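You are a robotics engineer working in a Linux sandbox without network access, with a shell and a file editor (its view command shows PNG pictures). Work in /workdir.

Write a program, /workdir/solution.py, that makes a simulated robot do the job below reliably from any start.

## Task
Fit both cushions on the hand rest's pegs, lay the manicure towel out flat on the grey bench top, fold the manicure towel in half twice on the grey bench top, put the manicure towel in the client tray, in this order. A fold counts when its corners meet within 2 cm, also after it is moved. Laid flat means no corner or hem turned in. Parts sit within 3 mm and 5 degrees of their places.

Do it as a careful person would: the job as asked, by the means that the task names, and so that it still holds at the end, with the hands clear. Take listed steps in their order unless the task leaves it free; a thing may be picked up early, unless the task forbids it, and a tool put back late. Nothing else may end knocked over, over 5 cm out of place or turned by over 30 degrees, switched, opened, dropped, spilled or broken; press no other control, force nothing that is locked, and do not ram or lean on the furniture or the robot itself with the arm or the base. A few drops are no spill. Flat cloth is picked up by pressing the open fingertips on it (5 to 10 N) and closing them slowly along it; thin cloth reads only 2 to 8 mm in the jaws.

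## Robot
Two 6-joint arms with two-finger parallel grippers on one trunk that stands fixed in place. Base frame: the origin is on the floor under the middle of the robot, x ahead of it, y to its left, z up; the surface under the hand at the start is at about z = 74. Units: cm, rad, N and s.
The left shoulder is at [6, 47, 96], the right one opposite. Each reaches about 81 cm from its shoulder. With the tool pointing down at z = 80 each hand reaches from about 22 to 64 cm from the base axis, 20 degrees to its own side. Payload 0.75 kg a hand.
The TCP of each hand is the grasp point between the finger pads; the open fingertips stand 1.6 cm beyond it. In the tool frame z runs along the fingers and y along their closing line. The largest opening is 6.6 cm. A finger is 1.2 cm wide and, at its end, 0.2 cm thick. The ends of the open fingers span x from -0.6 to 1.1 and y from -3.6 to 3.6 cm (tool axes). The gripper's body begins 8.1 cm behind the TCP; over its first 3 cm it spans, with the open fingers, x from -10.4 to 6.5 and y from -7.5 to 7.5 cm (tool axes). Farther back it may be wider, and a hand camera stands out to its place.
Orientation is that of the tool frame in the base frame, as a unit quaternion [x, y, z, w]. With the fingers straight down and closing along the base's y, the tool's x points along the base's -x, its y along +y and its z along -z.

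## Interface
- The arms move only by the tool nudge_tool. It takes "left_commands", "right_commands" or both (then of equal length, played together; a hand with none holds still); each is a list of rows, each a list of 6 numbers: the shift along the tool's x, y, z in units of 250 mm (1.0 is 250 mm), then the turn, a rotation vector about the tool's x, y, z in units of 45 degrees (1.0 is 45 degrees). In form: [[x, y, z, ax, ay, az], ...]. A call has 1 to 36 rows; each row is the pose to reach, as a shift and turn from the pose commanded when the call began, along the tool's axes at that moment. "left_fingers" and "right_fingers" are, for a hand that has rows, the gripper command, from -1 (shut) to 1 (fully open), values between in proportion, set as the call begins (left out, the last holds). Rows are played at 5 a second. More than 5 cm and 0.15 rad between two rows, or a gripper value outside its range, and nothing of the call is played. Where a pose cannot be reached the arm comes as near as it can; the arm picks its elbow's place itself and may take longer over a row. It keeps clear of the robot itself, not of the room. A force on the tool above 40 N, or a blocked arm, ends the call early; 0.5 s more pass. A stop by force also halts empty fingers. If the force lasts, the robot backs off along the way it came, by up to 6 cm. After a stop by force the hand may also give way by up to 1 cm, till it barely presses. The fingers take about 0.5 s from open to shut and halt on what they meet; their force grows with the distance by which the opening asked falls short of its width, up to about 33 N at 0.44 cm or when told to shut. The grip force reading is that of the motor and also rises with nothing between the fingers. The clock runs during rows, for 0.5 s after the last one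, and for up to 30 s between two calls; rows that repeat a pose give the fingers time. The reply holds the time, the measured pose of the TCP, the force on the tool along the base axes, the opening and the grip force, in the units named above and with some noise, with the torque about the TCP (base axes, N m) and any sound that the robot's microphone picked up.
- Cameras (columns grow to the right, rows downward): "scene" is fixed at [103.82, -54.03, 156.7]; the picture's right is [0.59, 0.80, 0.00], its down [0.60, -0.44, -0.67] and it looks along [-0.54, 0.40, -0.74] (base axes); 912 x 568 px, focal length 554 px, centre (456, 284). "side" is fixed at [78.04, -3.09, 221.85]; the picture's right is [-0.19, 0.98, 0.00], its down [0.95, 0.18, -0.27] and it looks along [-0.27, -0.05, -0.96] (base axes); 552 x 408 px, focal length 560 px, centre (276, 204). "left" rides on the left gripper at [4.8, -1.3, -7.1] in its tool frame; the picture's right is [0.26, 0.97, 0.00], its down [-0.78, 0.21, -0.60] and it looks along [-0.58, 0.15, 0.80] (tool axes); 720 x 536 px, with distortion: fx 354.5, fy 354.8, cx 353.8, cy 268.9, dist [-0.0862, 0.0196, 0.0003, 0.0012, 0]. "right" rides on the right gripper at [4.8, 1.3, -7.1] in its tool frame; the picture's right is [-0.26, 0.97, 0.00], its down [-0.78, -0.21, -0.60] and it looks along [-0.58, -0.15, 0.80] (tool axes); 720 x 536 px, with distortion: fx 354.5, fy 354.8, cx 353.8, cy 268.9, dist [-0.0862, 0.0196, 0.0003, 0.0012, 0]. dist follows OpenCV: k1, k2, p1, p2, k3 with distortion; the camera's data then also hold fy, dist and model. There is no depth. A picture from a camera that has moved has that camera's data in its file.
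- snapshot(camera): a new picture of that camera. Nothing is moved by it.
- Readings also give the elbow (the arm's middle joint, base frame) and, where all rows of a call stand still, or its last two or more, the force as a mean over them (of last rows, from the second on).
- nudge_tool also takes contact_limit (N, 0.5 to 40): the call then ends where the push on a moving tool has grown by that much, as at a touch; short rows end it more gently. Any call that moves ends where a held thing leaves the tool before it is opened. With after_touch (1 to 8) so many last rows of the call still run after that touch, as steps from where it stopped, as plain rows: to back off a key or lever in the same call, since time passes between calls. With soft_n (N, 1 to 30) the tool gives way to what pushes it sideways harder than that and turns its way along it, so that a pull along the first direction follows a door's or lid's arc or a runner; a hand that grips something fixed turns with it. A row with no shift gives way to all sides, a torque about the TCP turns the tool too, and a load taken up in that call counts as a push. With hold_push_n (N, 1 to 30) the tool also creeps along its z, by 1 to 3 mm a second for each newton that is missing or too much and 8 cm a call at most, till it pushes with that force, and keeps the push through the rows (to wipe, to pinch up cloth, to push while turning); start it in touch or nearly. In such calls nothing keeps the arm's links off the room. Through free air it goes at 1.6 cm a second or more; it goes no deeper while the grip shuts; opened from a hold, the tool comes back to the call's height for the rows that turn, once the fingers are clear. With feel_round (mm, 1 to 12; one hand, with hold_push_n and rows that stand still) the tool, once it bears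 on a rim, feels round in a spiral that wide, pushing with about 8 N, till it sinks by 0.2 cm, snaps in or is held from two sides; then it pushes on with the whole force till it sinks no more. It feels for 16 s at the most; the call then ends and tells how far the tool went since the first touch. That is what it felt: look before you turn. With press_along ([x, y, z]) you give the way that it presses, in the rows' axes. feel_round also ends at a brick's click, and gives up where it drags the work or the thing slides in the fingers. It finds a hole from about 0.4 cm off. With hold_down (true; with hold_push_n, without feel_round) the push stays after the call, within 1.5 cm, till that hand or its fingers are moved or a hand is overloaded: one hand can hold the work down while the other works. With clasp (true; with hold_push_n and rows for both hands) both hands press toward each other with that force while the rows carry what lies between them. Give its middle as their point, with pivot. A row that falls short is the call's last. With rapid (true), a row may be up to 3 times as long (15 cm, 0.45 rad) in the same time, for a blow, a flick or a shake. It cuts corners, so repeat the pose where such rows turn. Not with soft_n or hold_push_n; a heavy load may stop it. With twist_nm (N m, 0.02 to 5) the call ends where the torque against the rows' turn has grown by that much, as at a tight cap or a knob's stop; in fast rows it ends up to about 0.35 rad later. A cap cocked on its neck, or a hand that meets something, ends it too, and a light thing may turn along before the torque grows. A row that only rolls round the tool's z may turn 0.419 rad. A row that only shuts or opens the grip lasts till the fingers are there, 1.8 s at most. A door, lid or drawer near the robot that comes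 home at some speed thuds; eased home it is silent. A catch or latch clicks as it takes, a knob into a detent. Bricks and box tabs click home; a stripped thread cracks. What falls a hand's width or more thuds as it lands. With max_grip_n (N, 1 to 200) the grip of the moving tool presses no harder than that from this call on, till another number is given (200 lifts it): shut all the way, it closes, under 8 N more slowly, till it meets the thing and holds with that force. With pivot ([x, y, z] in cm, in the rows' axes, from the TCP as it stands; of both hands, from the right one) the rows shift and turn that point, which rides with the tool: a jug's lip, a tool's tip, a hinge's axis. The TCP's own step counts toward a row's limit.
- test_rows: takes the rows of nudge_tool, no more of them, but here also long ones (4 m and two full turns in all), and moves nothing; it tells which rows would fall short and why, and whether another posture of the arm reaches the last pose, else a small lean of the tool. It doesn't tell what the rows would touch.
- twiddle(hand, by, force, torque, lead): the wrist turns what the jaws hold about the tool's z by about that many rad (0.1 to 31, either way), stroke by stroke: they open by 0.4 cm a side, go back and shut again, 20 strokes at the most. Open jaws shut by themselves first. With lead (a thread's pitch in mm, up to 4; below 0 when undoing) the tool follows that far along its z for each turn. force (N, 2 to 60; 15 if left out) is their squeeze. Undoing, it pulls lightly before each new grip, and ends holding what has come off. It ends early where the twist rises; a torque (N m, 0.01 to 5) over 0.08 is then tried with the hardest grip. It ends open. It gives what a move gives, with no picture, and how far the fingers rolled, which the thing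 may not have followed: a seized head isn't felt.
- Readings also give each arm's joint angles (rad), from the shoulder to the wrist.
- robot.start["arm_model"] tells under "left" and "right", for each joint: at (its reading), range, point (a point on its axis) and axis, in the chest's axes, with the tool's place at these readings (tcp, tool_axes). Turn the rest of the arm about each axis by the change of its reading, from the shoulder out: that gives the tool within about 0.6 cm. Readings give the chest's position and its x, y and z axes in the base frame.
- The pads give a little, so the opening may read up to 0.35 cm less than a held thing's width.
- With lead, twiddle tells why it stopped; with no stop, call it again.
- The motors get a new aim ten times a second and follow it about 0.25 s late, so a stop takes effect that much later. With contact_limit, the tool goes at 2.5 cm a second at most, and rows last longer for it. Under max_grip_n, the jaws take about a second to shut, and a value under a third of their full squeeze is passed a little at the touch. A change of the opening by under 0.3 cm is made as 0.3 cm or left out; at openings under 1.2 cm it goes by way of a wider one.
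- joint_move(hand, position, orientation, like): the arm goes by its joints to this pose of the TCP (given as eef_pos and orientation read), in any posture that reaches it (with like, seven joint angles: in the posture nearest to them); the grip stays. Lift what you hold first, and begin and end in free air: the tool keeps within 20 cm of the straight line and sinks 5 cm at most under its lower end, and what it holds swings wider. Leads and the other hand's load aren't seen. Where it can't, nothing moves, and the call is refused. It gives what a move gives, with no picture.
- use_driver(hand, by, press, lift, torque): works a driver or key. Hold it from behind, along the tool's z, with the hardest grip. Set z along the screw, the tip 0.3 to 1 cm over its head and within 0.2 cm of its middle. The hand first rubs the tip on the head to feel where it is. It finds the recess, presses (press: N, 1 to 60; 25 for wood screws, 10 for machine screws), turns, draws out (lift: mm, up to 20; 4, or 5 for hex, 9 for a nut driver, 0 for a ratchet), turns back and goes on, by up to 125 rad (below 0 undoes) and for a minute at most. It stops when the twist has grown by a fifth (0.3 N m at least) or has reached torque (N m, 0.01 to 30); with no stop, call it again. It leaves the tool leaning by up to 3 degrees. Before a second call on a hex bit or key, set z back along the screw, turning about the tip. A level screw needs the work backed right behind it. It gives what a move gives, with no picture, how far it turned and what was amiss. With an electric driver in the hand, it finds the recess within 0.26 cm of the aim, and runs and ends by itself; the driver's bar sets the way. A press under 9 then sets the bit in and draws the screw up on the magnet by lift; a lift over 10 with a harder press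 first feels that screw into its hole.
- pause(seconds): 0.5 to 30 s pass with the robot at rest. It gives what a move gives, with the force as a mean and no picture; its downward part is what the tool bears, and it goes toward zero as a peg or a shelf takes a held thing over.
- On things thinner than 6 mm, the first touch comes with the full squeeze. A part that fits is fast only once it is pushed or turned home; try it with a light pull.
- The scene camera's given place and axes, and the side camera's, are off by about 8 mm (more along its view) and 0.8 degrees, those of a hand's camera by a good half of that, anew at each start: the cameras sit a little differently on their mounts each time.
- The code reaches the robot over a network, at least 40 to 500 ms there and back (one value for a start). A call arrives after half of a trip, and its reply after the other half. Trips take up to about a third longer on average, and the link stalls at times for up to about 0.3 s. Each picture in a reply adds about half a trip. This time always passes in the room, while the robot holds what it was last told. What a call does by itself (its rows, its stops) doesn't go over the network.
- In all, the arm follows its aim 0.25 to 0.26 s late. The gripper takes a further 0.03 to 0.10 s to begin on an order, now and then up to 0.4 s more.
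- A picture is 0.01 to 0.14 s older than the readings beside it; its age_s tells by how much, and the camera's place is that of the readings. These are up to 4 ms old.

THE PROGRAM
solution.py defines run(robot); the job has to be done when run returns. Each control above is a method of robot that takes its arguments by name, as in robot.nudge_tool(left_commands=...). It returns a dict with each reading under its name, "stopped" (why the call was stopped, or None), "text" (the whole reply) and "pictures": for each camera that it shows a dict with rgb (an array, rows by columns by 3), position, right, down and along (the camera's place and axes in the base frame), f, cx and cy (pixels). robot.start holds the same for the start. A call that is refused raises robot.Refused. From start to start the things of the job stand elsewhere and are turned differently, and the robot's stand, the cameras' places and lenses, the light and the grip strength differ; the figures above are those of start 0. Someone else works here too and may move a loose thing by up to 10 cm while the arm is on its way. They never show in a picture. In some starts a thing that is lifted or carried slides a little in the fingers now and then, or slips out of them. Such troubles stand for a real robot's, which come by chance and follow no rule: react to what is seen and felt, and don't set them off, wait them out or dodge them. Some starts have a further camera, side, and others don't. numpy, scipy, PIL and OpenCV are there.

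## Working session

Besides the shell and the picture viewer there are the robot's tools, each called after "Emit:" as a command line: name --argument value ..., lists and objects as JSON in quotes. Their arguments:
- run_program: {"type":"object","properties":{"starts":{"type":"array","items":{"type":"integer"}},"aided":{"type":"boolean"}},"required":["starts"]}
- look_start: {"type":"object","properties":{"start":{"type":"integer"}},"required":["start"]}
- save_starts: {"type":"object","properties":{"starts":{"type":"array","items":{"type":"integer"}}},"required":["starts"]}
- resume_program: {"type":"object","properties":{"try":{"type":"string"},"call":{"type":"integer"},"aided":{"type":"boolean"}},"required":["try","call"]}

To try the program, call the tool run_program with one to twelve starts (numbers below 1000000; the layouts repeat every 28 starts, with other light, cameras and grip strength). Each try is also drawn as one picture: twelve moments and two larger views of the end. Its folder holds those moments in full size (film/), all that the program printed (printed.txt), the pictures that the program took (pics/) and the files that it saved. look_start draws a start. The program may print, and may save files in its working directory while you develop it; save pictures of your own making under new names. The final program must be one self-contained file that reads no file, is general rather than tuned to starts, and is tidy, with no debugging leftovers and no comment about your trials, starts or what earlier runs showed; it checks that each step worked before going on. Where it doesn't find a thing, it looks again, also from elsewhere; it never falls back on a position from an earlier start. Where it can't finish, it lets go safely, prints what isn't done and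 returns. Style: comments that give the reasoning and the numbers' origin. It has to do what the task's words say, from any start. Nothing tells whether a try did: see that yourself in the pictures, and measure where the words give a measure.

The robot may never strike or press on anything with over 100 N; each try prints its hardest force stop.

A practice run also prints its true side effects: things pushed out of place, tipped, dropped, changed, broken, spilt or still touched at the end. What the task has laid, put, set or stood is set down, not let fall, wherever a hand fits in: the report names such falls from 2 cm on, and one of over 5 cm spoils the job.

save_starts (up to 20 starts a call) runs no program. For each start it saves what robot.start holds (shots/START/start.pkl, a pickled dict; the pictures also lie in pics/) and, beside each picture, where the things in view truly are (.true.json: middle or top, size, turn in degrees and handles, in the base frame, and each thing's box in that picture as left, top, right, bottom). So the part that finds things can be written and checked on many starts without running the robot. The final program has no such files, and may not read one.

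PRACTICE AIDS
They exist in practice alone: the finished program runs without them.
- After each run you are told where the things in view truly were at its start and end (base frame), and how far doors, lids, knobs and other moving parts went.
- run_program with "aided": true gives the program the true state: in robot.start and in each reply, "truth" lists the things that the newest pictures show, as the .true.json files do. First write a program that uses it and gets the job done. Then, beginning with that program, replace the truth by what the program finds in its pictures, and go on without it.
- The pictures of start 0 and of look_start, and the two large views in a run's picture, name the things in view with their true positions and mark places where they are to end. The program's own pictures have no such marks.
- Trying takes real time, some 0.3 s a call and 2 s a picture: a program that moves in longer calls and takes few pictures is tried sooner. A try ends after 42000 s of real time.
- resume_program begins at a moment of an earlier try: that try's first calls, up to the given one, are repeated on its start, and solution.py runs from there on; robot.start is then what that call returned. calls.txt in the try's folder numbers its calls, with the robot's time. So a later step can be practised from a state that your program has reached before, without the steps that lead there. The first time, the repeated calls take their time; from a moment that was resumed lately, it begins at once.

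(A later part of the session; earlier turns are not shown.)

```bash
cd /workdir && cat src/40_vision.py src/50_rig.py
```

```text
# ---------------------------------------------------------------- pictures

# A colour's excess over grey as a weighted sum of red, green and blue.  It is linear, so
# its half-way point across a blurred edge is the edge itself.
TINTS = {"cushion": (-0.6, 1.0, -0.4), "brass": (0.5, 0.5, -1.0), "towel": (0.4, -1.0, 0.6)}
DARK = 58       # fingers and deep shadows stay under this brightness; the bench is over 100
WORK_AREA = grid(np.arange(36, 70), np.arange(-60, 40), [BENCH_Z])  # mostly bare bench


def camera_pose(picture):
    axes = np.array([picture["right"], picture["down"], picture["along"]]).T
    return Pose(np.array(picture["position"], float), Rotation.from_matrix(axes).as_matrix())


class View:
    """One picture with its lens, its pose and its colours balanced on the grey bench."""

    def __init__(self, camera, picture, grey=None):
        self.camera = camera
        self.given = self.pose = camera_pose(picture)
        self.focal = np.array([picture["f"], picture.get("fy", picture["f"])])
        self.centre = np.array([picture["cx"], picture["cy"]])
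        self.dist = np.array(picture.get("dist", np.zeros(5)), float)
        rgb = np.asarray(picture["rgb"], np.float32)
        self.size = np.array(rgb.shape[1::-1])
        self.grey = self.bench_colour(rgb) if grey is None else grey
        self.rgb = rgb / self.grey
        smooth = cv2.GaussianBlur(self.rgb, (0, 0), 1.0)
        self.brightness = smooth.mean(-1)
        # Log ratios to green do not change with shade; the 6 calms the noise in the dark.
        logs = np.log(smooth + 6)
        self.red, self.blue = logs[..., 0] - logs[..., 1], logs[..., 2] - logs[..., 1]

    def bench_colour(self, rgb):
        pixels, seen = self.pixels(WORK_AREA)
        u, v = pixels[seen].round().astype(int).T
        colours = cv2.GaussianBlur(rgb, (0, 0), 1.5)[v, u]
        colours = colours[colours.mean(1) > DARK]
        if len(colours) < 100:
            return np.ones(3, np.float32)
        return np.median(colours / colours.mean(1, keepdims=True), 0)

    def distort(self, ideal):
        k1, k2, p1, p2, k3 = self.dist
        x, y = ideal[..., 0], ideal[..., 1]
        r2 = np.minimum(x * x + y * y, 4)
        gain = 1 + r2 * (k1 + r2 * (k2 + r2 * k3))
        return np.stack([x * gain + 2 * p1 * x * y + p2 * (r2 + 2 * x * x),
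                         y * gain + p1 * (r2 + 2 * y * y) + 2 * p2 * x * y], -1)

    def ideal(self, pixels):
        """Pixels as x/z and y/z of their rays, free of distortion."""
        seen = (np.asarray(pixels, float) - self.centre) / self.focal
        ideal = seen.copy()
        for _ in range(8):
            ideal += seen - self.distort(ideal)
        return ideal

    def pixels(self, points):
        """Where points show, and whether that is inside the picture."""
        local = self.pose.inverse().apply(points)
        pixels = self.distort(local[..., :2] / np.maximum(local[..., 2:], 1e-3))
        pixels = pixels * self.focal + self.centre
        return pixels, (local[..., 2] > 0) & ((pixels >= 1) & (pixels < self.size - 2)).all(-1)

    def rays(self, pixels):
        ideal = self.ideal(pixels)
        return np.concatenate([ideal, np.ones_like(ideal[..., :1])], -1) @ self.pose.R.T

    def on_plane(self, pixels, height):
        """x and y of what pixels show, if it lies at a height over the bench."""
        rays = self.rays(pixels)
        drop = (BENCH_Z + height - self.pose.p[2]) / np.minimum(rays[..., 2:], -1e-3)
        return (self.pose.p + rays * drop)[..., :2]

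    def mask(self, kind):
        """Pixels of one material; the bounds lie about half way from grey to its colour.

        As (red, blue) the towel is near (0.2, 0.33), a cushion (-0.29, -0.18), brass
        (0.25, -0.72) and the wooden floor (0.16, -0.26).
        """
        if kind == "towel":
            found = (self.red + self.blue > 0.22) & (self.blue > 0.1)
        elif kind == "cushion":
            found = (self.red < -0.08) & (self.blue < -0.03) & (self.red + self.blue < -0.16)
            found &= self.red < 0.6 * self.blue
        else:
            found = self.blue + 0.6 * self.red < -0.27
        return cv2.morphologyEx(found.astype(np.uint8), cv2.MORPH_OPEN, np.ones((3, 3), np.uint8))

    def contours(self, kind):
        found = cv2.findContours(self.mask(kind), cv2.RETR_EXTERNAL, cv2.CHAIN_APPROX_NONE)[0]
        return [c[:, 0].astype(float) for c in found if len(c) >= 30]

    def outline(self, kind, contour):
        """A contour moved onto the colour edge, and which of its points are true edges.

        Points next to a finger, a deep shadow or the picture's border are not.
        """
        tint = cv2.GaussianBlur(self.rgb @ np.float32(TINTS[kind]), (0, 0), 0.7)
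        points, outward = snap_to_edge(contour, tint)
        true = sample(self.brightness, points + 5 * outward) > DARK
        return points, true & ((contour > 4) & (contour < self.size - 5)).all(1)

    def edge_points(self, kind, contours, hiding=None):
        """Up to about 200 true edge points of some contours, in ideal coordinates.

        Points next to a material that may be hiding this one are left out.
        """
        outlines = [self.outline(kind, contour) for contour in contours]
        points = np.concatenate([np.zeros((0, 2))] + [p[true] for p, true in outlines])
        if hiding:
            points = points[sample(cv2.dilate(self.mask(hiding), np.ones((17, 17))), points) == 0]
        return self.ideal(points[::1 + len(points) // 200])


def sample(image, pixels):
    return map_coordinates(image, [pixels[..., 1], pixels[..., 0]], order=1, mode="nearest")


def snap_to_edge(contour, image):
    """Contour points moved to where the image falls off outward, and that outward direction."""
    points = gaussian_filter1d(contour, 1.5, axis=0, mode="wrap")
    along = unit(np.roll(points, -2, 0) - np.roll(points, 2, 0))
    outward = np.c_[-along[:, 1], along[:, 0]]
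    steps = np.arange(-5, 5.1, 0.5)
    middles = (steps[1:] + steps[:-1]) / 2
    profile = sample(image, points[:, None] + steps[:, None] * outward[:, None])
    fall = np.maximum(-np.diff(profile), 0) * np.exp(-(middles / 4) ** 2)
    fall = np.maximum(fall - 0.4 * fall.max(1, keepdims=True), 0)
    offset = (fall * middles).sum(1) / (fall.sum(1) + 1e-9)
    return points + offset[:, None] * outward, outward


def fingertip_shape():
    """The last 3.6 cm of both open fingers in the tool frame, as fitted to their outline."""
    return [np.r_[grid([-0.14, 0.86], side * (MAX_OPENING / 2 + np.array([0, 0.18])), [1.6]),
                  grid([-1.37, 1.58], side * (MAX_OPENING / 2 + np.array([0.33, 1.72])), [-2.0])]
            for side in (-1, 1)]


def rest_shape():
    """Plate and legs as boxes; the legs stand 3 mm lower than the plate, on 1 mm of felt."""
    length, width = REST_HALF
    legs = [grid([end * (length - 0.55), end * length], [-width, width], [0.1, PLATE_TOP - 0.3])
            for end in (-1, 1)]
    return [grid([-length, length], [-2.66, 2.66], [PLATE_TOP - 0.45, PLATE_TOP])] + legs


def cushion_shape():
    """A box with rounded corners and a domed top, as fitted to its outline."""
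    half, height, corner, top, foot = np.array([4.27, 2.56]), 3.86, 0.92, 1.44, 0.26
    quarter = np.linspace(0, np.pi / 2, 5)
    rings = [(top * (1 - np.cos(a)), height - top * (1 - np.sin(a))) for a in quarter]
    rings += [(0, foot), (foot, 0)]
    points = [np.r_[sign * (half - corner + (corner - inset) * direction(a)), z]
              for inset, z in rings for a in quarter for sign in grid([-1, 1], [-1, 1])]
    return [np.array(points)]


FINGERTIP_SHAPE, REST_SHAPE, CUSHION_SHAPE = fingertip_shape(), rest_shape(), cushion_shape()


def outline_misfit(shape, in_camera, points, scale):
    """Distances, in hand-camera pixels, of edge points from the outline of convex parts."""
    distances = []
    for part in shape:
        local = in_camera.apply(part)
        distances.append(hull_distance(local[:, :2] / np.maximum(local[:, 2:], 0.5), points))
    distances = 355 * np.array(distances)
    if scale > 2:
        return distances.min(0)
    # Close to the fit any part's edge will do: a leg's face can mirror the bench and vanish.
    return distances[np.abs(distances).argmin(0), np.arange(len(points))]


# ---------------------------------------------------------------- moving and looking

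# Spreads of what the readings get wrong.  The tool lies 2 to 6 degrees off, mostly through
# the wrist's joints; the cameras' figures are the given ones.
JOINT_PRIOR = (np.radians([0, 0, 0, 0, 0, 0, 0.7, 0]),
               np.radians([1.2, 0.8, 1.0, 2.5, 2.0, 1.7, 0.6, 0.6]))
HAND_CAMERA_PRIOR = (0, np.array([0.25, 0.25, 0.45, 0.005, 0.005, 0.005]))
FIXED_CAMERA_PRIOR = (0, np.array([0.5, 0.5, 0.9, 0.009, 0.009, 0.009]))
PLACE_PRIOR = np.array([5.0, 5.0, 0.5])
SCALES = (25, 9, 4, 2, 1)   # pixels of misfit still trusted, from coarse to fine


class Rig:
    """The robot in true poses: readings and cameras corrected by what the pictures show."""

    def __init__(self, robot):
        self.robot = robot
        self.arms = {hand: Arm(hand, robot.start) for hand in HANDS}
        self.fixed_cameras = [c for c in robot.start["pictures"] if c not in HANDS]
        self.priors, self.sightings, self.greys = {}, [], {}
        for hand in HANDS:
            self.priors[hand + " joints"] = JOINT_PRIOR
            self.priors[hand] = HAND_CAMERA_PRIOR
        self.priors.update({camera: FIXED_CAMERA_PRIOR for camera in self.fixed_cameras})
        self.values = {name: mean + 0 * spread for name, (mean, spread) in self.priors.items()}
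        self.first_views = [self.view(*item) for item in robot.start["pictures"].items()]

    # -- cameras

    def camera_at(self, view):
        """The names of the values that a view's true pose depends on, and that function."""
        name, given = view.camera, view.given
        if name not in HANDS:
            return [name], lambda values: given @ small_pose(values[name])
        arm = self.arms[name]
        q = arm.joints(given @ arm.mount.inverse())

        def pose(values):
            tool = arm.pose_at(q + arm.joint_errors(q, values[name + " joints"]))
            return tool @ arm.mount @ small_pose(values[name])
        return [name, name + " joints"], pose

    def place_view(self, view):
        view.pose = self.camera_at(view)[1](self.values)
        return view

    def view(self, camera, picture):
        view = View(camera, picture, self.greys.get(camera))
        self.greys[camera] = view.grey
        return self.place_view(view)

    def look(self, camera):
        return self.view(camera, self.robot.snapshot(camera=camera)["pictures"][camera])

    def add_thing(self, name, place):
        self.values[name] = np.array(place, float)
        self.priors[name] = (self.values[name].copy(), PLACE_PRIOR)

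    def sighting(self, view, name, shape, points):
        """The fit's term for edge points of a thing that stands on the bench."""
        names, camera = self.camera_at(view)
        whole, outermost = [np.concatenate(shape)], points[hull_distance(points, points) > -0.005]

        def misfit(values, scale):
            in_camera = camera(values).inverse() @ flat_pose(values[name])
            if scale > 8:   # far from the fit, a part's inner edge would mislead it
                return outline_misfit(whole, in_camera, outermost, scale)
            return outline_misfit(shape, in_camera, points, scale)
        return names + [name], misfit

    def refit(self, scales=SCALES):
        robust_fit(self.sightings, self.values, self.priors, scales)

    # -- poses

    def pose(self, hand):
        arm = self.arms[hand]
        return arm.true_pose(arm.read, self.values[hand + " joints"])

    def tips(self, hand):
        return self.pose(hand).apply(TIP)

    def aim(self, hand):
        """Where a hand's next move begins: where it is, or where it presses toward."""
        arm = self.arms[hand]
        read = arm.pose_at(arm.aim) if arm.pressing else arm.read
        return arm.true_pose(read, self.values[hand + " joints"])

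    def gaze(self, hand, target, heading, lean, distance):
        """The tool pose whose camera sees a point in the gap between the open fingers."""
        axes, mount = tool_axes(heading, lean), self.arms[hand].mount
        return Pose(target - axes @ (mount.p + distance * mount.R[:, 2]), axes)

    # -- moves

    def play(self, paths, grips=None, pressing=False, **options):
        """Follow equally long lists of true poses; False if a force stopped it."""
        length = len(next(iter(paths.values())))
        for first in range(0, length, MAX_ROWS):
            call = {hand + "_commands": self.rows(hand, path[first:first + MAX_ROWS])
                    for hand, path in paths.items()}
            reply = self.send(call, grips if first == 0 else None, options)
            if reply["stopped"]:
                return False
            for hand in paths:
                self.arms[hand].pressing = pressing
        return True

    def rows(self, hand, path):
        """Rows for true poses, each joint led by its friction in the way that it turns."""
        arm, errors = self.arms[hand], self.values[hand + " joints"]
        if not arm.pressing:
            arm.aim = arm.joints(arm.read)
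        to_rows = arm.pose_at(arm.aim + arm.lag).inverse()
        rows = []
        for pose in path:
            q = arm.joints(pose)
            q = q - arm.joint_errors(q, errors)
            arm.lag = np.clip(arm.lag + 8 * (q - arm.aim), -FRICTION, FRICTION)
            arm.aim = q
            step = to_rows @ arm.pose_at(q + arm.lag)
            rows.append(np.r_[step.p / 25, rotvec(step.R) / (np.pi / 4)].tolist())
        return rows

    def send(self, call, grips, options):
        for hand, opening in (grips or {}).items():
            call[hand + "_fingers"] = float(np.clip(2 * opening / MAX_OPENING - 1, -1, 1))
        try:
            reply = self.robot.nudge_tool(**call, **options)
        except self.robot.Refused as refusal:
            raise Failed(f"a move was refused: {refusal}") from refusal
        for arm in self.arms.values():
            arm.update(reply)
            if reply["stopped"] and arm.name + "_commands" in call:
                # A stop sets the command to where the tool is.
                arm.pressing, arm.lag = False, np.zeros(6)
        return reply

    def hold(self, hands, rows, grips=None, **options):
        """Keep the command as it is for some rows, to let fingers or cloth come to rest."""
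        return self.send({hand + "_commands": [[0.0] * 6] * rows for hand in hands}, grips, options)

    def grip(self, hand, opening, **options):
        self.hold([hand], 2, {hand: opening}, **options)

    def paths(self, routes, speed):
        """Rows along each hand's list of poses, in step, starting and ending gently."""
        routes = {hand: [self.aim(hand)] + list(route) for hand, route in routes.items()}
        legs = np.max([[max(norm(b.p - a.p) / min(speed, ROW_SHIFT),
                            norm(rotvec(a.R.T @ b.R)) / ROW_TURN, 1e-3)
                        for a, b in zip(route, route[1:])] for route in routes.values()], axis=0)
        ends = np.r_[0, np.cumsum(legs)]
        count = int(np.ceil(ends[-1])) + 2 * (ends[-1] > 2)
        pace = np.minimum(np.minimum(np.arange(1, count + 1), np.arange(count, 0, -1)) / 3, 1)
        marks = np.interp(ends[-1] * np.cumsum(pace) / pace.sum(), ends, np.arange(len(ends)))
        index = np.minimum(marks.astype(int), len(legs) - 1)
        return {hand: [route[i].towards(route[i + 1], mark - i) for i, mark in zip(index, marks)]
                for hand, route in routes.items()}

    def follow(self, routes, speed=ROW_SHIFT, **options):
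        """Straight lines through lists of poses, at `speed` cm a row."""
        if not self.play(self.paths(routes, speed), **options):
            raise Failed("a move was stopped by a force")

    def move(self, hand, *poses, **options):
        self.follow({hand: poses}, **options)

    def travel(self, goals, **options):
        """Through free air, turning the way that the joints' ranges allow."""
        routes = {}
        for hand, goal in goals.items():
            arm, start = self.arms[hand], self.aim(hand)
            q0, q1 = arm.joints(start), arm.joints(goal)
            routes[hand] = []
            for share in np.linspace(0, 1, 7)[1:]:
                by_joints = arm.pose_at(q0 + share * (q1 - q0))
                straight = Pose(start.p + share * (goal.p - start.p), by_joints.R)
                routes[hand].append(straight if arm.ease(straight) > 0 else by_joints)
        self.follow(routes, **options)

    def settle(self, hand, pose, within=0.1):
        """Go to a pose in free air and take out what friction leaves of the way.

        The height may be three times as far off: the shoulder has the most friction.
        """
        for _ in range(6):
            if norm((self.pose(hand).p - pose.p) / [1, 1, 3]) < within:
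                return
            self.move(hand, pose, speed=1.5)

    def rise(self, hands, height, **options):
        """Straight up until the fingertips are at least this high over the bench."""
        lifts = {hand: BENCH_Z + height - self.aim(hand).apply(TIP)[2] for hand in hands}
        routes = {hand: [self.aim(hand).shifted(lift * UP)]
                  for hand, lift in lifts.items() if lift > 0.3}
        if routes:
            self.follow(routes, **options)

    def park(self, hands=HANDS):
        """Out of the way on the hand's own side, open, above everything on the bench."""
        self.rise(hands, 14)
        self.travel({hand: tip_pose([30, 36 * side(hand), BENCH_Z + 24], tool_axes(0))
                     for hand in hands}, grips={hand: MAX_OPENING for hand in hands})


def side(hand):
    return 1 if hand == "left" else -1


def other(hand):
    return "right" if hand == "left" else "left"


def bearing(rig, hand, point):
    """The heading from a hand's shoulder to a point."""
    return angle_of(np.asarray(point)[:2] - rig.arms[hand].shoulder[:2])


def hand_points(opening):
    """Points on the fingers and on the underside of the gripper's body (given), tool frame."""
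    points = [grid(np.linspace(-10.4, 6.5, 8), np.linspace(-7.5, 7.5, 7), [-8.1])]
    for z in np.linspace(1.6, -6.5, 7):
        back = 1.6 - z      # the taper of the fingertips, carried on
        outer = opening / 2 + 0.18 + 0.43 * back
        points.append(grid([-0.14 - 0.34 * back, 0.86 + 0.2 * back], [-outer, outer], [z]))
    return np.concatenate(points)


def clearance(pose, opening, obstacles):
    """The least distance from a hand to boxes, each given by its place, half sizes and height."""
    points = pose.apply(hand_points(opening))
    return min([10.0] + [box_distance(flat_pose(place).inverse().apply(points), [*half, height]).min()
                         for place, half, height in obstacles])
```

```bash
cd /workdir && cat src/60_survey.py src/70_cushions.py
```

```text
# ---------------------------------------------------------------- finding things

SEARCH_AREA = (np.array([18.0, -75.0]), np.array([75.0, 62.0]))    # what the hands can reach


def blobs(view, kind, height):
    """Patches of a material in the search area: contour, its place on the bench and area."""
    found = []
    for contour in view.contours(kind):
        points = view.on_plane(contour, height)
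        if ((points > SEARCH_AREA[0] - 5) & (points < SEARCH_AREA[1] + 5)).all():
            found.append((contour, points, cv2.contourArea(points.astype(np.float32))))
    return found


def oblong(points):
    """Place (x, y, yaw of the long side) and size of the smallest rectangle round points."""
    middle, size, degrees = cv2.minAreaRect(np.asarray(points, np.float32))
    yaw = np.radians(degrees) + (np.pi / 2 if size[1] > size[0] else 0)
    return np.array([*middle, wrap(yaw, np.pi)]), np.array(sorted(size, reverse=True))


def views_from_anywhere(rig):
    """The fixed cameras' views, then hand cameras' views from place after place."""
    for camera in rig.fixed_cameras:
        yield rig.look(camera)
    for x, y in ((42, 25), (42, -25), (50, 8), (50, -8), (50, 40), (50, -45)):
        hand = "left" if y > 0 else "right"
        rig.park([other(hand)])
        rig.rise([hand], 14)
        heading = angle_of(np.array([x, y]) - rig.arms[hand].shoulder[:2]) / 2
        rig.travel({hand: rig.gaze(hand, at_height((x, y), 0), heading, -0.1, 36)},
                   grips={hand: MAX_OPENING})
        yield rig.look(hand)


def find_rest(views):
    """A rough place of the hand rest from the first view that shows most of it."""
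    for view in views:
        for _, points, area in sorted(blobs(view, "brass", PLATE_TOP - 0.5), key=lambda b: -b[2]):
            place, size = oblong(points)
            if area > 55 and 14 < size[0] < 25 and size[1] < 13:
                return place
    raise Failed("the hand rest is not to be seen")


def rest_edges(rig, view):
    """Edge points of the brass near the rest's place, but for those next to a cushion."""
    middle = rig.values["rest"][:2]
    contours = [contour for contour, points, area in blobs(view, "brass", PLATE_TOP - 0.5)
                if norm(points.mean(0) - middle) < 13 and area > 1]
    return view.edge_points("brass", contours, hiding="cushion")


def sight_rest(rig, view):
    """Add what a view shows of the rest's outline to the calibration."""
    points = rest_edges(rig, view)
    if len(points) > 30:
        rig.sightings.append(rig.sighting(view, "rest", REST_SHAPE, points))
    return len(points) > 30


def rest_offset(rig, view):
    """How many cm the rest's outline in a view lies from where it is expected; None if hidden."""
    points = rest_edges(rig, view)
    if len(points) < 30:
        return None
    misfit = rig.sighting(view, "rest", REST_SHAPE, points)[1](rig.values, 2)
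    distance = norm(view.pose.p - at_height(rig.values["rest"], PLATE_TOP))
    return np.percentile(np.abs(misfit), 65) * distance / 355


def track_rest(rig, views):
    """Fit the rest's place anew, for it stands loose; whether the views agree with it."""
    edges = [(view, rest_edges(rig, view)) for view in views]
    terms = [rig.sighting(view, "rest", REST_SHAPE, points) for view, points in edges if len(points) > 30]
    before = rig.values["rest"]  # DEBUG
    robust_fit(terms, rig.values, {"rest": (rig.values["rest"], PLACE_PRIOR)}, SCALES)
    offsets = [offset for offset in (rest_offset(rig, view) for view in views) if offset is not None]
    log("track", rig.values["rest"] - before, offsets)  # DEBUG
    return bool(offsets) and max(offsets) < 0.4


def sight_fingertips(rig, hand, views):
    """Add the open fingertips' outline, which tells how the camera sits on the hand.

    The fingers are dark in every view, shadows only in some.
    """
    view, mount = views[0], rig.arms[hand].mount
    brightest = np.max([v.brightness for v in views], axis=0)
    local = mount.inverse().apply(grid([TIP[0]], [-MAX_OPENING / 2, MAX_OPENING / 2], [TIP[2]]))
    tips = local[:, :2] / local[:, 2:] * view.focal + view.centre
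    contours = cv2.findContours((brightest < 90).astype(np.uint8), cv2.RETR_EXTERNAL,
                                cv2.CHAIN_APPROX_NONE)[0]
    points = np.concatenate([snap_to_edge(c[:, 0].astype(float), -brightest)[0]
                             for c in contours if len(c) > 300])
    points = view.ideal(points[norm(points[:, None] - tips).min(1) < 90][::3])
    rig.sightings.append(([hand], lambda values, scale: outline_misfit(
        FINGERTIP_SHAPE, (mount @ small_pose(values[hand])).inverse(), points, 5)))


def seat_frame(rig):
    """The rest's middle on the plate, and the heading along it away from the left arm."""
    x, y, yaw = rig.values["rest"]
    away = angle_of(np.array([x, y]) - rig.arms["left"].shoulder[:2])
    return at_height((x, y), PLATE_TOP), away + wrap(yaw - away, np.pi)


def study_rest(rig, hand, stations):
    """Look at the rest from (heading, lean in degrees, distance), as near to that as is easy."""
    arm, views = rig.arms[hand], []
    for heading, lean, distance in stations:
        middle = at_height(rig.values["rest"][:2], PLATE_TOP)
        poses = (rig.gaze(hand, middle, heading, np.radians(lean + more), distance + 0.4 * more)
                 for more in range(0, 40, 5))
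        pose = next((p for p in poses if arm.ease(p) > 0.4 and p.apply(TIP)[2] > BENCH_Z + 11
                     and p.p[0] > 24), None)
        if pose is None:
            continue
        rig.travel({hand: pose})
        views.append(rig.look(hand))
        if sight_rest(rig, views[-1]) and len(views) == 1:
            rig.refit((25, 9))
    if len(views) < 3:
        raise Failed(f"the {hand} hand cannot get a view of the hand rest")
    return views


def calibrate(rig):
    """Find the rest, and fit the errors of both arms and all cameras to its known outline."""
    rig.add_thing("rest", find_rest(chain(rig.first_views, views_from_anywhere(rig))))
    rig.park(["right"])
    along = seat_frame(rig)[1]
    # Views from all round tell the wrist's errors from the camera's; the last ones are in the
    # posture that fits the cushions, where the errors matter most.
    stations = [(90, 0, 28), (135, 0, 28), (170, 0, 25), (90, 20, 30), (60, -18, 27),
                (0, 0, 25), (-30, 5, 25), (0, 20, 24)]
    views = study_rest(rig, "left", [(along + np.radians(a), b, c) for a, b, c in stations])
    sight_fingertips(rig, "left", views + [v for v in rig.first_views if v.camera == "left"])
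    rig.refit()
    for back in (8.0, 1.0):
        middle, along = seat_frame(rig)
        pose = tip_pose(middle + np.r_[-back * direction(along), 5.5], tool_axes(along, 0.35))
        if rig.arms["left"].ease(pose) > 0:
            rig.travel({"left": pose})
            sight_rest(rig, rig.look("left"))
    rig.park(["left"])
    across = angle_of(rig.values["rest"][:2] - rig.arms["right"].shoulder[:2])
    stations = [(0, 10, 38), (25, 0, 32), (0, -5, 30), (-22, 5, 34), (15, 25, 48)]
    views = study_rest(rig, "right", [(across + np.radians(a), b, c) for a, b, c in stations])
    sight_fingertips(rig, "right", views + [v for v in rig.first_views if v.camera == "right"])
    rig.park(["right"])
    for camera in rig.fixed_cameras:
        sight_rest(rig, rig.look(camera))
    rig.refit()


# ---------------------------------------------------------------- the cushions

GRIP_HEIGHT = 1.3       # fingertips over a cushion's underside: on its straight sides
HELD_WIDTH = (3.6, 5.4)     # what the jaws read on a cushion; it gives by about 0.9
CUSHION_HALF = (CUSHION[0] / 2, CUSHION[1] / 2)
CARRY_HEIGHT = PLATE_TOP + PEG_HEIGHT + GRIP_HEIGHT + 2.0
SEATS = (1, -1)         # the far one first, so that the hand need not reach over a cushion

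HELD_BIAS = 0.13        # a squeezed cushion's outline puts it this much too near the camera
# The holes catch the pegs from about 1.5 mm off: aim at the middle, then on rings that far apart.
PECKS = [np.zeros(2)] * 2 + [radius * direction(2 * np.pi * (k * 3 % count) / count)
                             for radius, count in ((0.15, 7), (0.3, 10)) for k in range(count)]

# How far a pose may differ from the guess: shift, turn, and the share of the width.
STANDING = np.array([5.0, 5.0, 0.3, 0.01, 0.01, 0.5, 0.01])
HELD = np.array([0.6, 0.2, 0.3, 0.01, 0.06, 0.03, 0.2])     # it can slide and swing in the jaws
SEATED = np.array([0.5, 0.5, 1.0, 0.05, 0.1, 0.05, 0.01])


def rest_obstacle(rig, height=PLATE_TOP + CUSHION[2]):
    return rig.values["rest"], REST_HALF, height


def seat_pose(rig, seat):
    """Where a cushion's underside belongs; seat +1 is the one farther from the left arm."""
    middle, along = seat_frame(rig)
    return Pose(middle + np.r_[seat * SEAT_OFFSET * direction(along), 0], about_z(along))


def spot_cushions(rig, view, seated):
    """Rough places of the loose cushions in a view, best seen first."""
    places = []
    for contour, points, area in sorted(blobs(view, "cushion", CUSHION[2] / 2), key=lambda b: -b[2]):
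        raised = view.on_plane(contour, PLATE_TOP + CUSHION[2] / 2).mean(0)
        if area > 18 and all(norm(raised - seat_pose(rig, s).p[:2]) > 3 for s in seated):
            places.append(oblong(points)[0])
    return places


def nearest_green(view, cushion):
    """The green patch that is nearest to where a cushion would show, in a list if there is one."""
    target = tuple(view.pixels(cushion.apply([0, 0, CUSHION[2] / 2]))[0])
    contours = [c for c in view.contours("cushion") if len(c) > 100]
    return sorted(contours, key=lambda c: cv2.pointPolygonTest(c.astype(np.float32), target, True))[-1:]


def fit_cushion_outline(view, guess, spread, others=()):
    """A cushion's pose from its outline near a guess, and the misfit in pixels.

    Edge points that may belong to other cushions, given by their poses, are left out.
    """
    points = view.edge_points("cushion", nearest_green(view, guess))
    for pose in others:
        points = points[outline_misfit(CUSHION_SHAPE, view.pose.inverse() @ pose, points, 9) > 6]
    if len(points) < 40:
        return guess, np.inf
    in_camera = view.pose.inverse() @ guess

    def misfit(values, scale):
        change = values["change"]
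        shape = [CUSHION_SHAPE[0] * [1, 1 + change[6], 1]]
        return outline_misfit(shape, in_camera @ small_pose(change[:6]), points, scale)
    values = {"change": np.zeros(7)}
    robust_fit([(["change"], misfit)], values, {"change": (0, spread)}, (25, 6, 2))
    return guess @ small_pose(values["change"][:6]), np.percentile(np.abs(misfit(values, 2)), 65)


def measure_standing(view, guess):
    """The pose of the cushion that stands near a guess, whose turn may be far off."""
    guesses = [guess] + [flat_pose(oblong(view.on_plane(c, CUSHION[2] / 2))[0])
                         for c in nearest_green(view, guess)]
    for turn in (0, np.pi / 3, -np.pi / 3):
        for start in guesses:
            pose, misfit = fit_cushion_outline(view, start @ flat_pose([0, 0, turn], 0), STANDING)
            if misfit < 2.5 and abs(pose.p[2] - BENCH_Z) < 0.8:
                return flat_pose([*pose.p[:2], angle_of(pose.R[:, 0])], pose.p[2])
    raise Failed("no upright cushion is where it was seen")


def measure_held(rig, view, held, seated):
    """The held cushion's pose in the tool frame."""
    if rig.arms["left"].opening < HELD_WIDTH[0]:
        raise Failed("the cushion has slipped out of the fingers")
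    tool = rig.pose("left")
    pose, misfit = fit_cushion_outline(view, tool @ held, HELD, [seat_pose(rig, s) for s in seated])
    if misfit > 8:
        raise Failed("the cushion is not to be seen in the fingers")
    return tool.inverse() @ pose


def plan_cushion_grip(rig, cushion, seat, obstacles):
    """The grip that suits both a cushion's place and its seat: score, tool pose, held pose."""
    arm, options = rig.arms["left"], []
    for turn in (0, np.pi):
        turned = cushion @ flat_pose([0, 0, turn], 0)
        for lean in np.radians([20, 10, 30, 0, 40]):
            held = tip_pose(GRIP_HEIGHT * UP, tool_axes(0, lean)).inverse()
            grip, seated = turned @ held.inverse(), seat_pose(rig, seat) @ held.inverse()
            ease = min(arm.ease(pose.shifted(lift * UP))
                       for pose, lift in ((grip, 0), (grip, 11), (seated, 0), (seated, 5)))
            room = clearance(grip, MAX_OPENING, obstacles)
            options.append((min(ease, 0.6) + min(room, 1.5) / 2 - 0.3 * abs(lean - 0.33)
                            - 9 * (ease < 0), grip, held))
    return max(options, key=lambda option: option[0])


def grip_cushion(rig, grip):
    """From over a cushion, come down round it and shut the jaws."""
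    rig.settle("left", grip.shifted(3.0 * UP), 0.15)
    rig.move("left", grip, speed=1.0)
    rig.settle("left", grip, 0.15)
    rig.grip("left", 0)
    if not HELD_WIDTH[0] < rig.arms["left"].opening < HELD_WIDTH[1]:
        raise Failed(f"the jaws closed to {rig.arms['left'].opening} cm, not on the cushion")


def pick_cushion(rig, seat, seated):
    """Find a loose cushion and grip it; its pose in the tool frame."""
    places = next(filter(None, (spot_cushions(rig, v, seated) for v in views_from_anywhere(rig))), None)
    if places is None:
        raise Failed("no loose cushion is to be seen")
    rest = rest_obstacle(rig, PLATE_TOP + (CUSHION[2] if seated else PEG_HEIGHT))
    choices = [(flat_pose(place), [rest] + [(p, CUSHION_HALF, CUSHION[2]) for p in places if p is not place])
               for place in places]
    cushion, obstacles = max(choices, key=lambda c: plan_cushion_grip(rig, c[0], seat, c[1])[0])
    rig.rise(["left"], 12)
    heading = angle_of(cushion.p - rig.arms["left"].shoulder)
    rig.travel({"left": rig.gaze("left", cushion.p + 2 * UP, heading, 0, 26)},
               grips={"left": MAX_OPENING})
    # Each look is closer than the last, and shows whether somebody has moved it meanwhile.
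    for lift in (9.0, 3.4, None):
        before, cushion = cushion, measure_standing(rig.look("left"), cushion)
        score, grip, held = plan_cushion_grip(rig, cushion, seat, obstacles)
        if score < -5:
            raise Failed("the cushion is out of reach")
        if lift is not None:
            rig.travel({"left": grip.shifted(lift * UP)})
    if norm(cushion.p - before.p) > 1.5:
        raise Failed("the cushion has been moved")
    grip_cushion(rig, grip)
    return held


def peck(rig, home):
    """Lower the held cushion onto the pegs with a few newtons; whether it went over them.

    Nothing slides while it bears, so the loose rest is not dragged.
    """
    rig.settle("left", home.shifted((PEG_HEIGHT + 1.0) * UP), 0.25)
    rig.settle("left", home.shifted((PEG_HEIGHT + 0.4) * UP), 0.08)
    over = rig.pose("left").p - home.p  # DEBUG
    rig.move("left", home.shifted(-0.2 * UP), speed=0.35, pressing=True)
    down = rig.pose("left").p - home.p  # DEBUG
    if PEG_HEIGHT - 0.45 < rig.pose("left").p[2] - home.p[2] < PEG_HEIGHT - 0.05:
        # The pegs' chamfers have caught the holes' rims: a wiggle breaks the friction there.
        rig.play({"left": [Pose(home.p - 0.4 * UP, about_z(turn) @ home.R)
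                           for turn in np.repeat([0.04, -0.04, 0.04, -0.04, 0], 2)]}, pressing=True)
    log("  over", over, "down", down, "then", rig.pose("left").p - home.p, rig.robot.n, rig.arms["left"].force)  # DEBUG
    return rig.pose("left").p[2] - home.p[2] < PEG_HEIGHT - 0.45


def push_on_pegs(rig, seat, held, seated):
    """Carry the held cushion over its pegs, find them and press it home."""
    rig.rise(["left"], GRIP_HEIGHT + 1.2, speed=1.0)
    held = measure_held(rig, rig.look("left"), held, [])
    rig.rise(["left"], CARRY_HEIGHT + (CUSHION[2] - PEG_HEIGHT if seated else 0))
    over = seat_pose(rig, seat) @ held.inverse()
    rig.travel({"left": over.shifted((rig.pose("left").p[2] - over.p[2]) * UP)})
    for count, offset in enumerate(PECKS):
        target = seat_pose(rig, seat) @ flat_pose([*(offset - [HELD_BIAS, 0]), 0], 0)
        rig.move("left", (target @ held.inverse()).shifted((PEG_HEIGHT + 1.0) * UP), speed=1.5)
        if count % 3 == 0:
            view = rig.look("left")
            held = measure_held(rig, view, held, seated)
            offsets = [rest_offset(rig, v) or 0 for v in (view, rig.look("scene"))]
            log("rest offsets", offsets)  # DEBUG
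            if max(offsets) > 0.9:
                raise Failed("the hand rest has been moved")
        home = target @ held.inverse()
        if not peck(rig, home):
            continue
        # The arm gives by 1 cm for 5 to 15 N, by its posture.
        rig.play({"left": [home.shifted(-depth * UP) for depth in (0.6, 0.9, 1.2, 1.2, 1.2, 0.7, 0.2)]},
                 pressing=True)
        held = measure_held(rig, rig.look("left"), held, seated)
        gap = (rig.pose("left") @ held).p[2] - target.p[2]
        log("in grip", (rig.pose("left") @ held).p - target.p, "pecks", count + 1)  # DEBUG
        if gap < -0.8:
            raise Failed("the hand rest is not under the cushion")
        if gap < 0.5:
            return
    raise Failed("the cushion does not go onto its pegs")


def fit_cushion(rig, seat, seated):
    """Fit one cushion, or else set it down again where it was taken from."""
    held = pick_cushion(rig, seat, seated)
    taken_at = rig.pose("left")
    try:
        push_on_pegs(rig, seat, held, seated)
    except Failed:
        if rig.arms["left"].opening > HELD_WIDTH[0]:
            rig.rise(["left"], CARRY_HEIGHT + CUSHION[2], speed=1.5)
            rig.travel({"left": taken_at.shifted((rig.pose("left").p[2] - taken_at.p[2]) * UP)})
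            rig.move("left", taken_at, speed=1.0)
        raise
    finally:
        rig.grip("left", MAX_OPENING)
        rig.rise(["left"], 14, speed=1.5)


def view_rest(rig):
    """The left hand's views of the rest, along it and from the side."""
    middle, along = seat_frame(rig)
    rig.rise(["left"], 14)
    views = []
    for heading in (along, along + np.pi / 2):
        poses = (rig.gaze("left", middle, heading, np.radians(lean), 26) for lean in (10, 20, 0, 30))
        pose = max(poses, key=lambda p: min(rig.arms["left"].ease(p), 0.5) - 9 * (p.p[0] < 22))
        rig.travel({"left": pose}, grips={"left": MAX_OPENING})
        views.append(rig.look("left"))
    return views


def seated_cushions(rig):
    """The seats that bear a cushion within the task's 3 mm and 5 degrees."""
    views = view_rest(rig)
    if not track_rest(rig, views):
        rig.park(["left"])
        rig.values["rest"] = find_rest(views_from_anywhere(rig))
        views = view_rest(rig)
        if not track_rest(rig, views):
            raise Failed("the hand rest's outline is not to be made out")
    seated = []
    for seat in SEATS:
        pose, misfit = fit_cushion_outline(views[-1], seat_pose(rig, seat), SEATED,
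                                           [seat_pose(rig, -seat)])
        off = seat_pose(rig, seat).inverse() @ pose
        log("seat", seat, off.p, np.degrees(rotvec(off.R)), misfit)  # DEBUG
        # On its pegs it cannot be aside, so only height and tilt are judged closely.
        if misfit < 4 and norm(off.p[:2]) < 1.0 and off.p[2] < 0.3 and norm(rotvec(off.R)) < 0.087:
            seated.append(seat)
    return seated


def fit_cushions(rig):
    seated = []
    for _ in range(7):
        try:
            fit_cushion(rig, next(s for s in SEATS if s not in seated), seated)
        except Failed as trouble:
            print("Trying again:", trouble)
        seated = seated_cushions(rig)
        if len(seated) == len(SEATS):
            return
    raise Failed(f"only {len(seated)} of the two cushions could be fitted")
```

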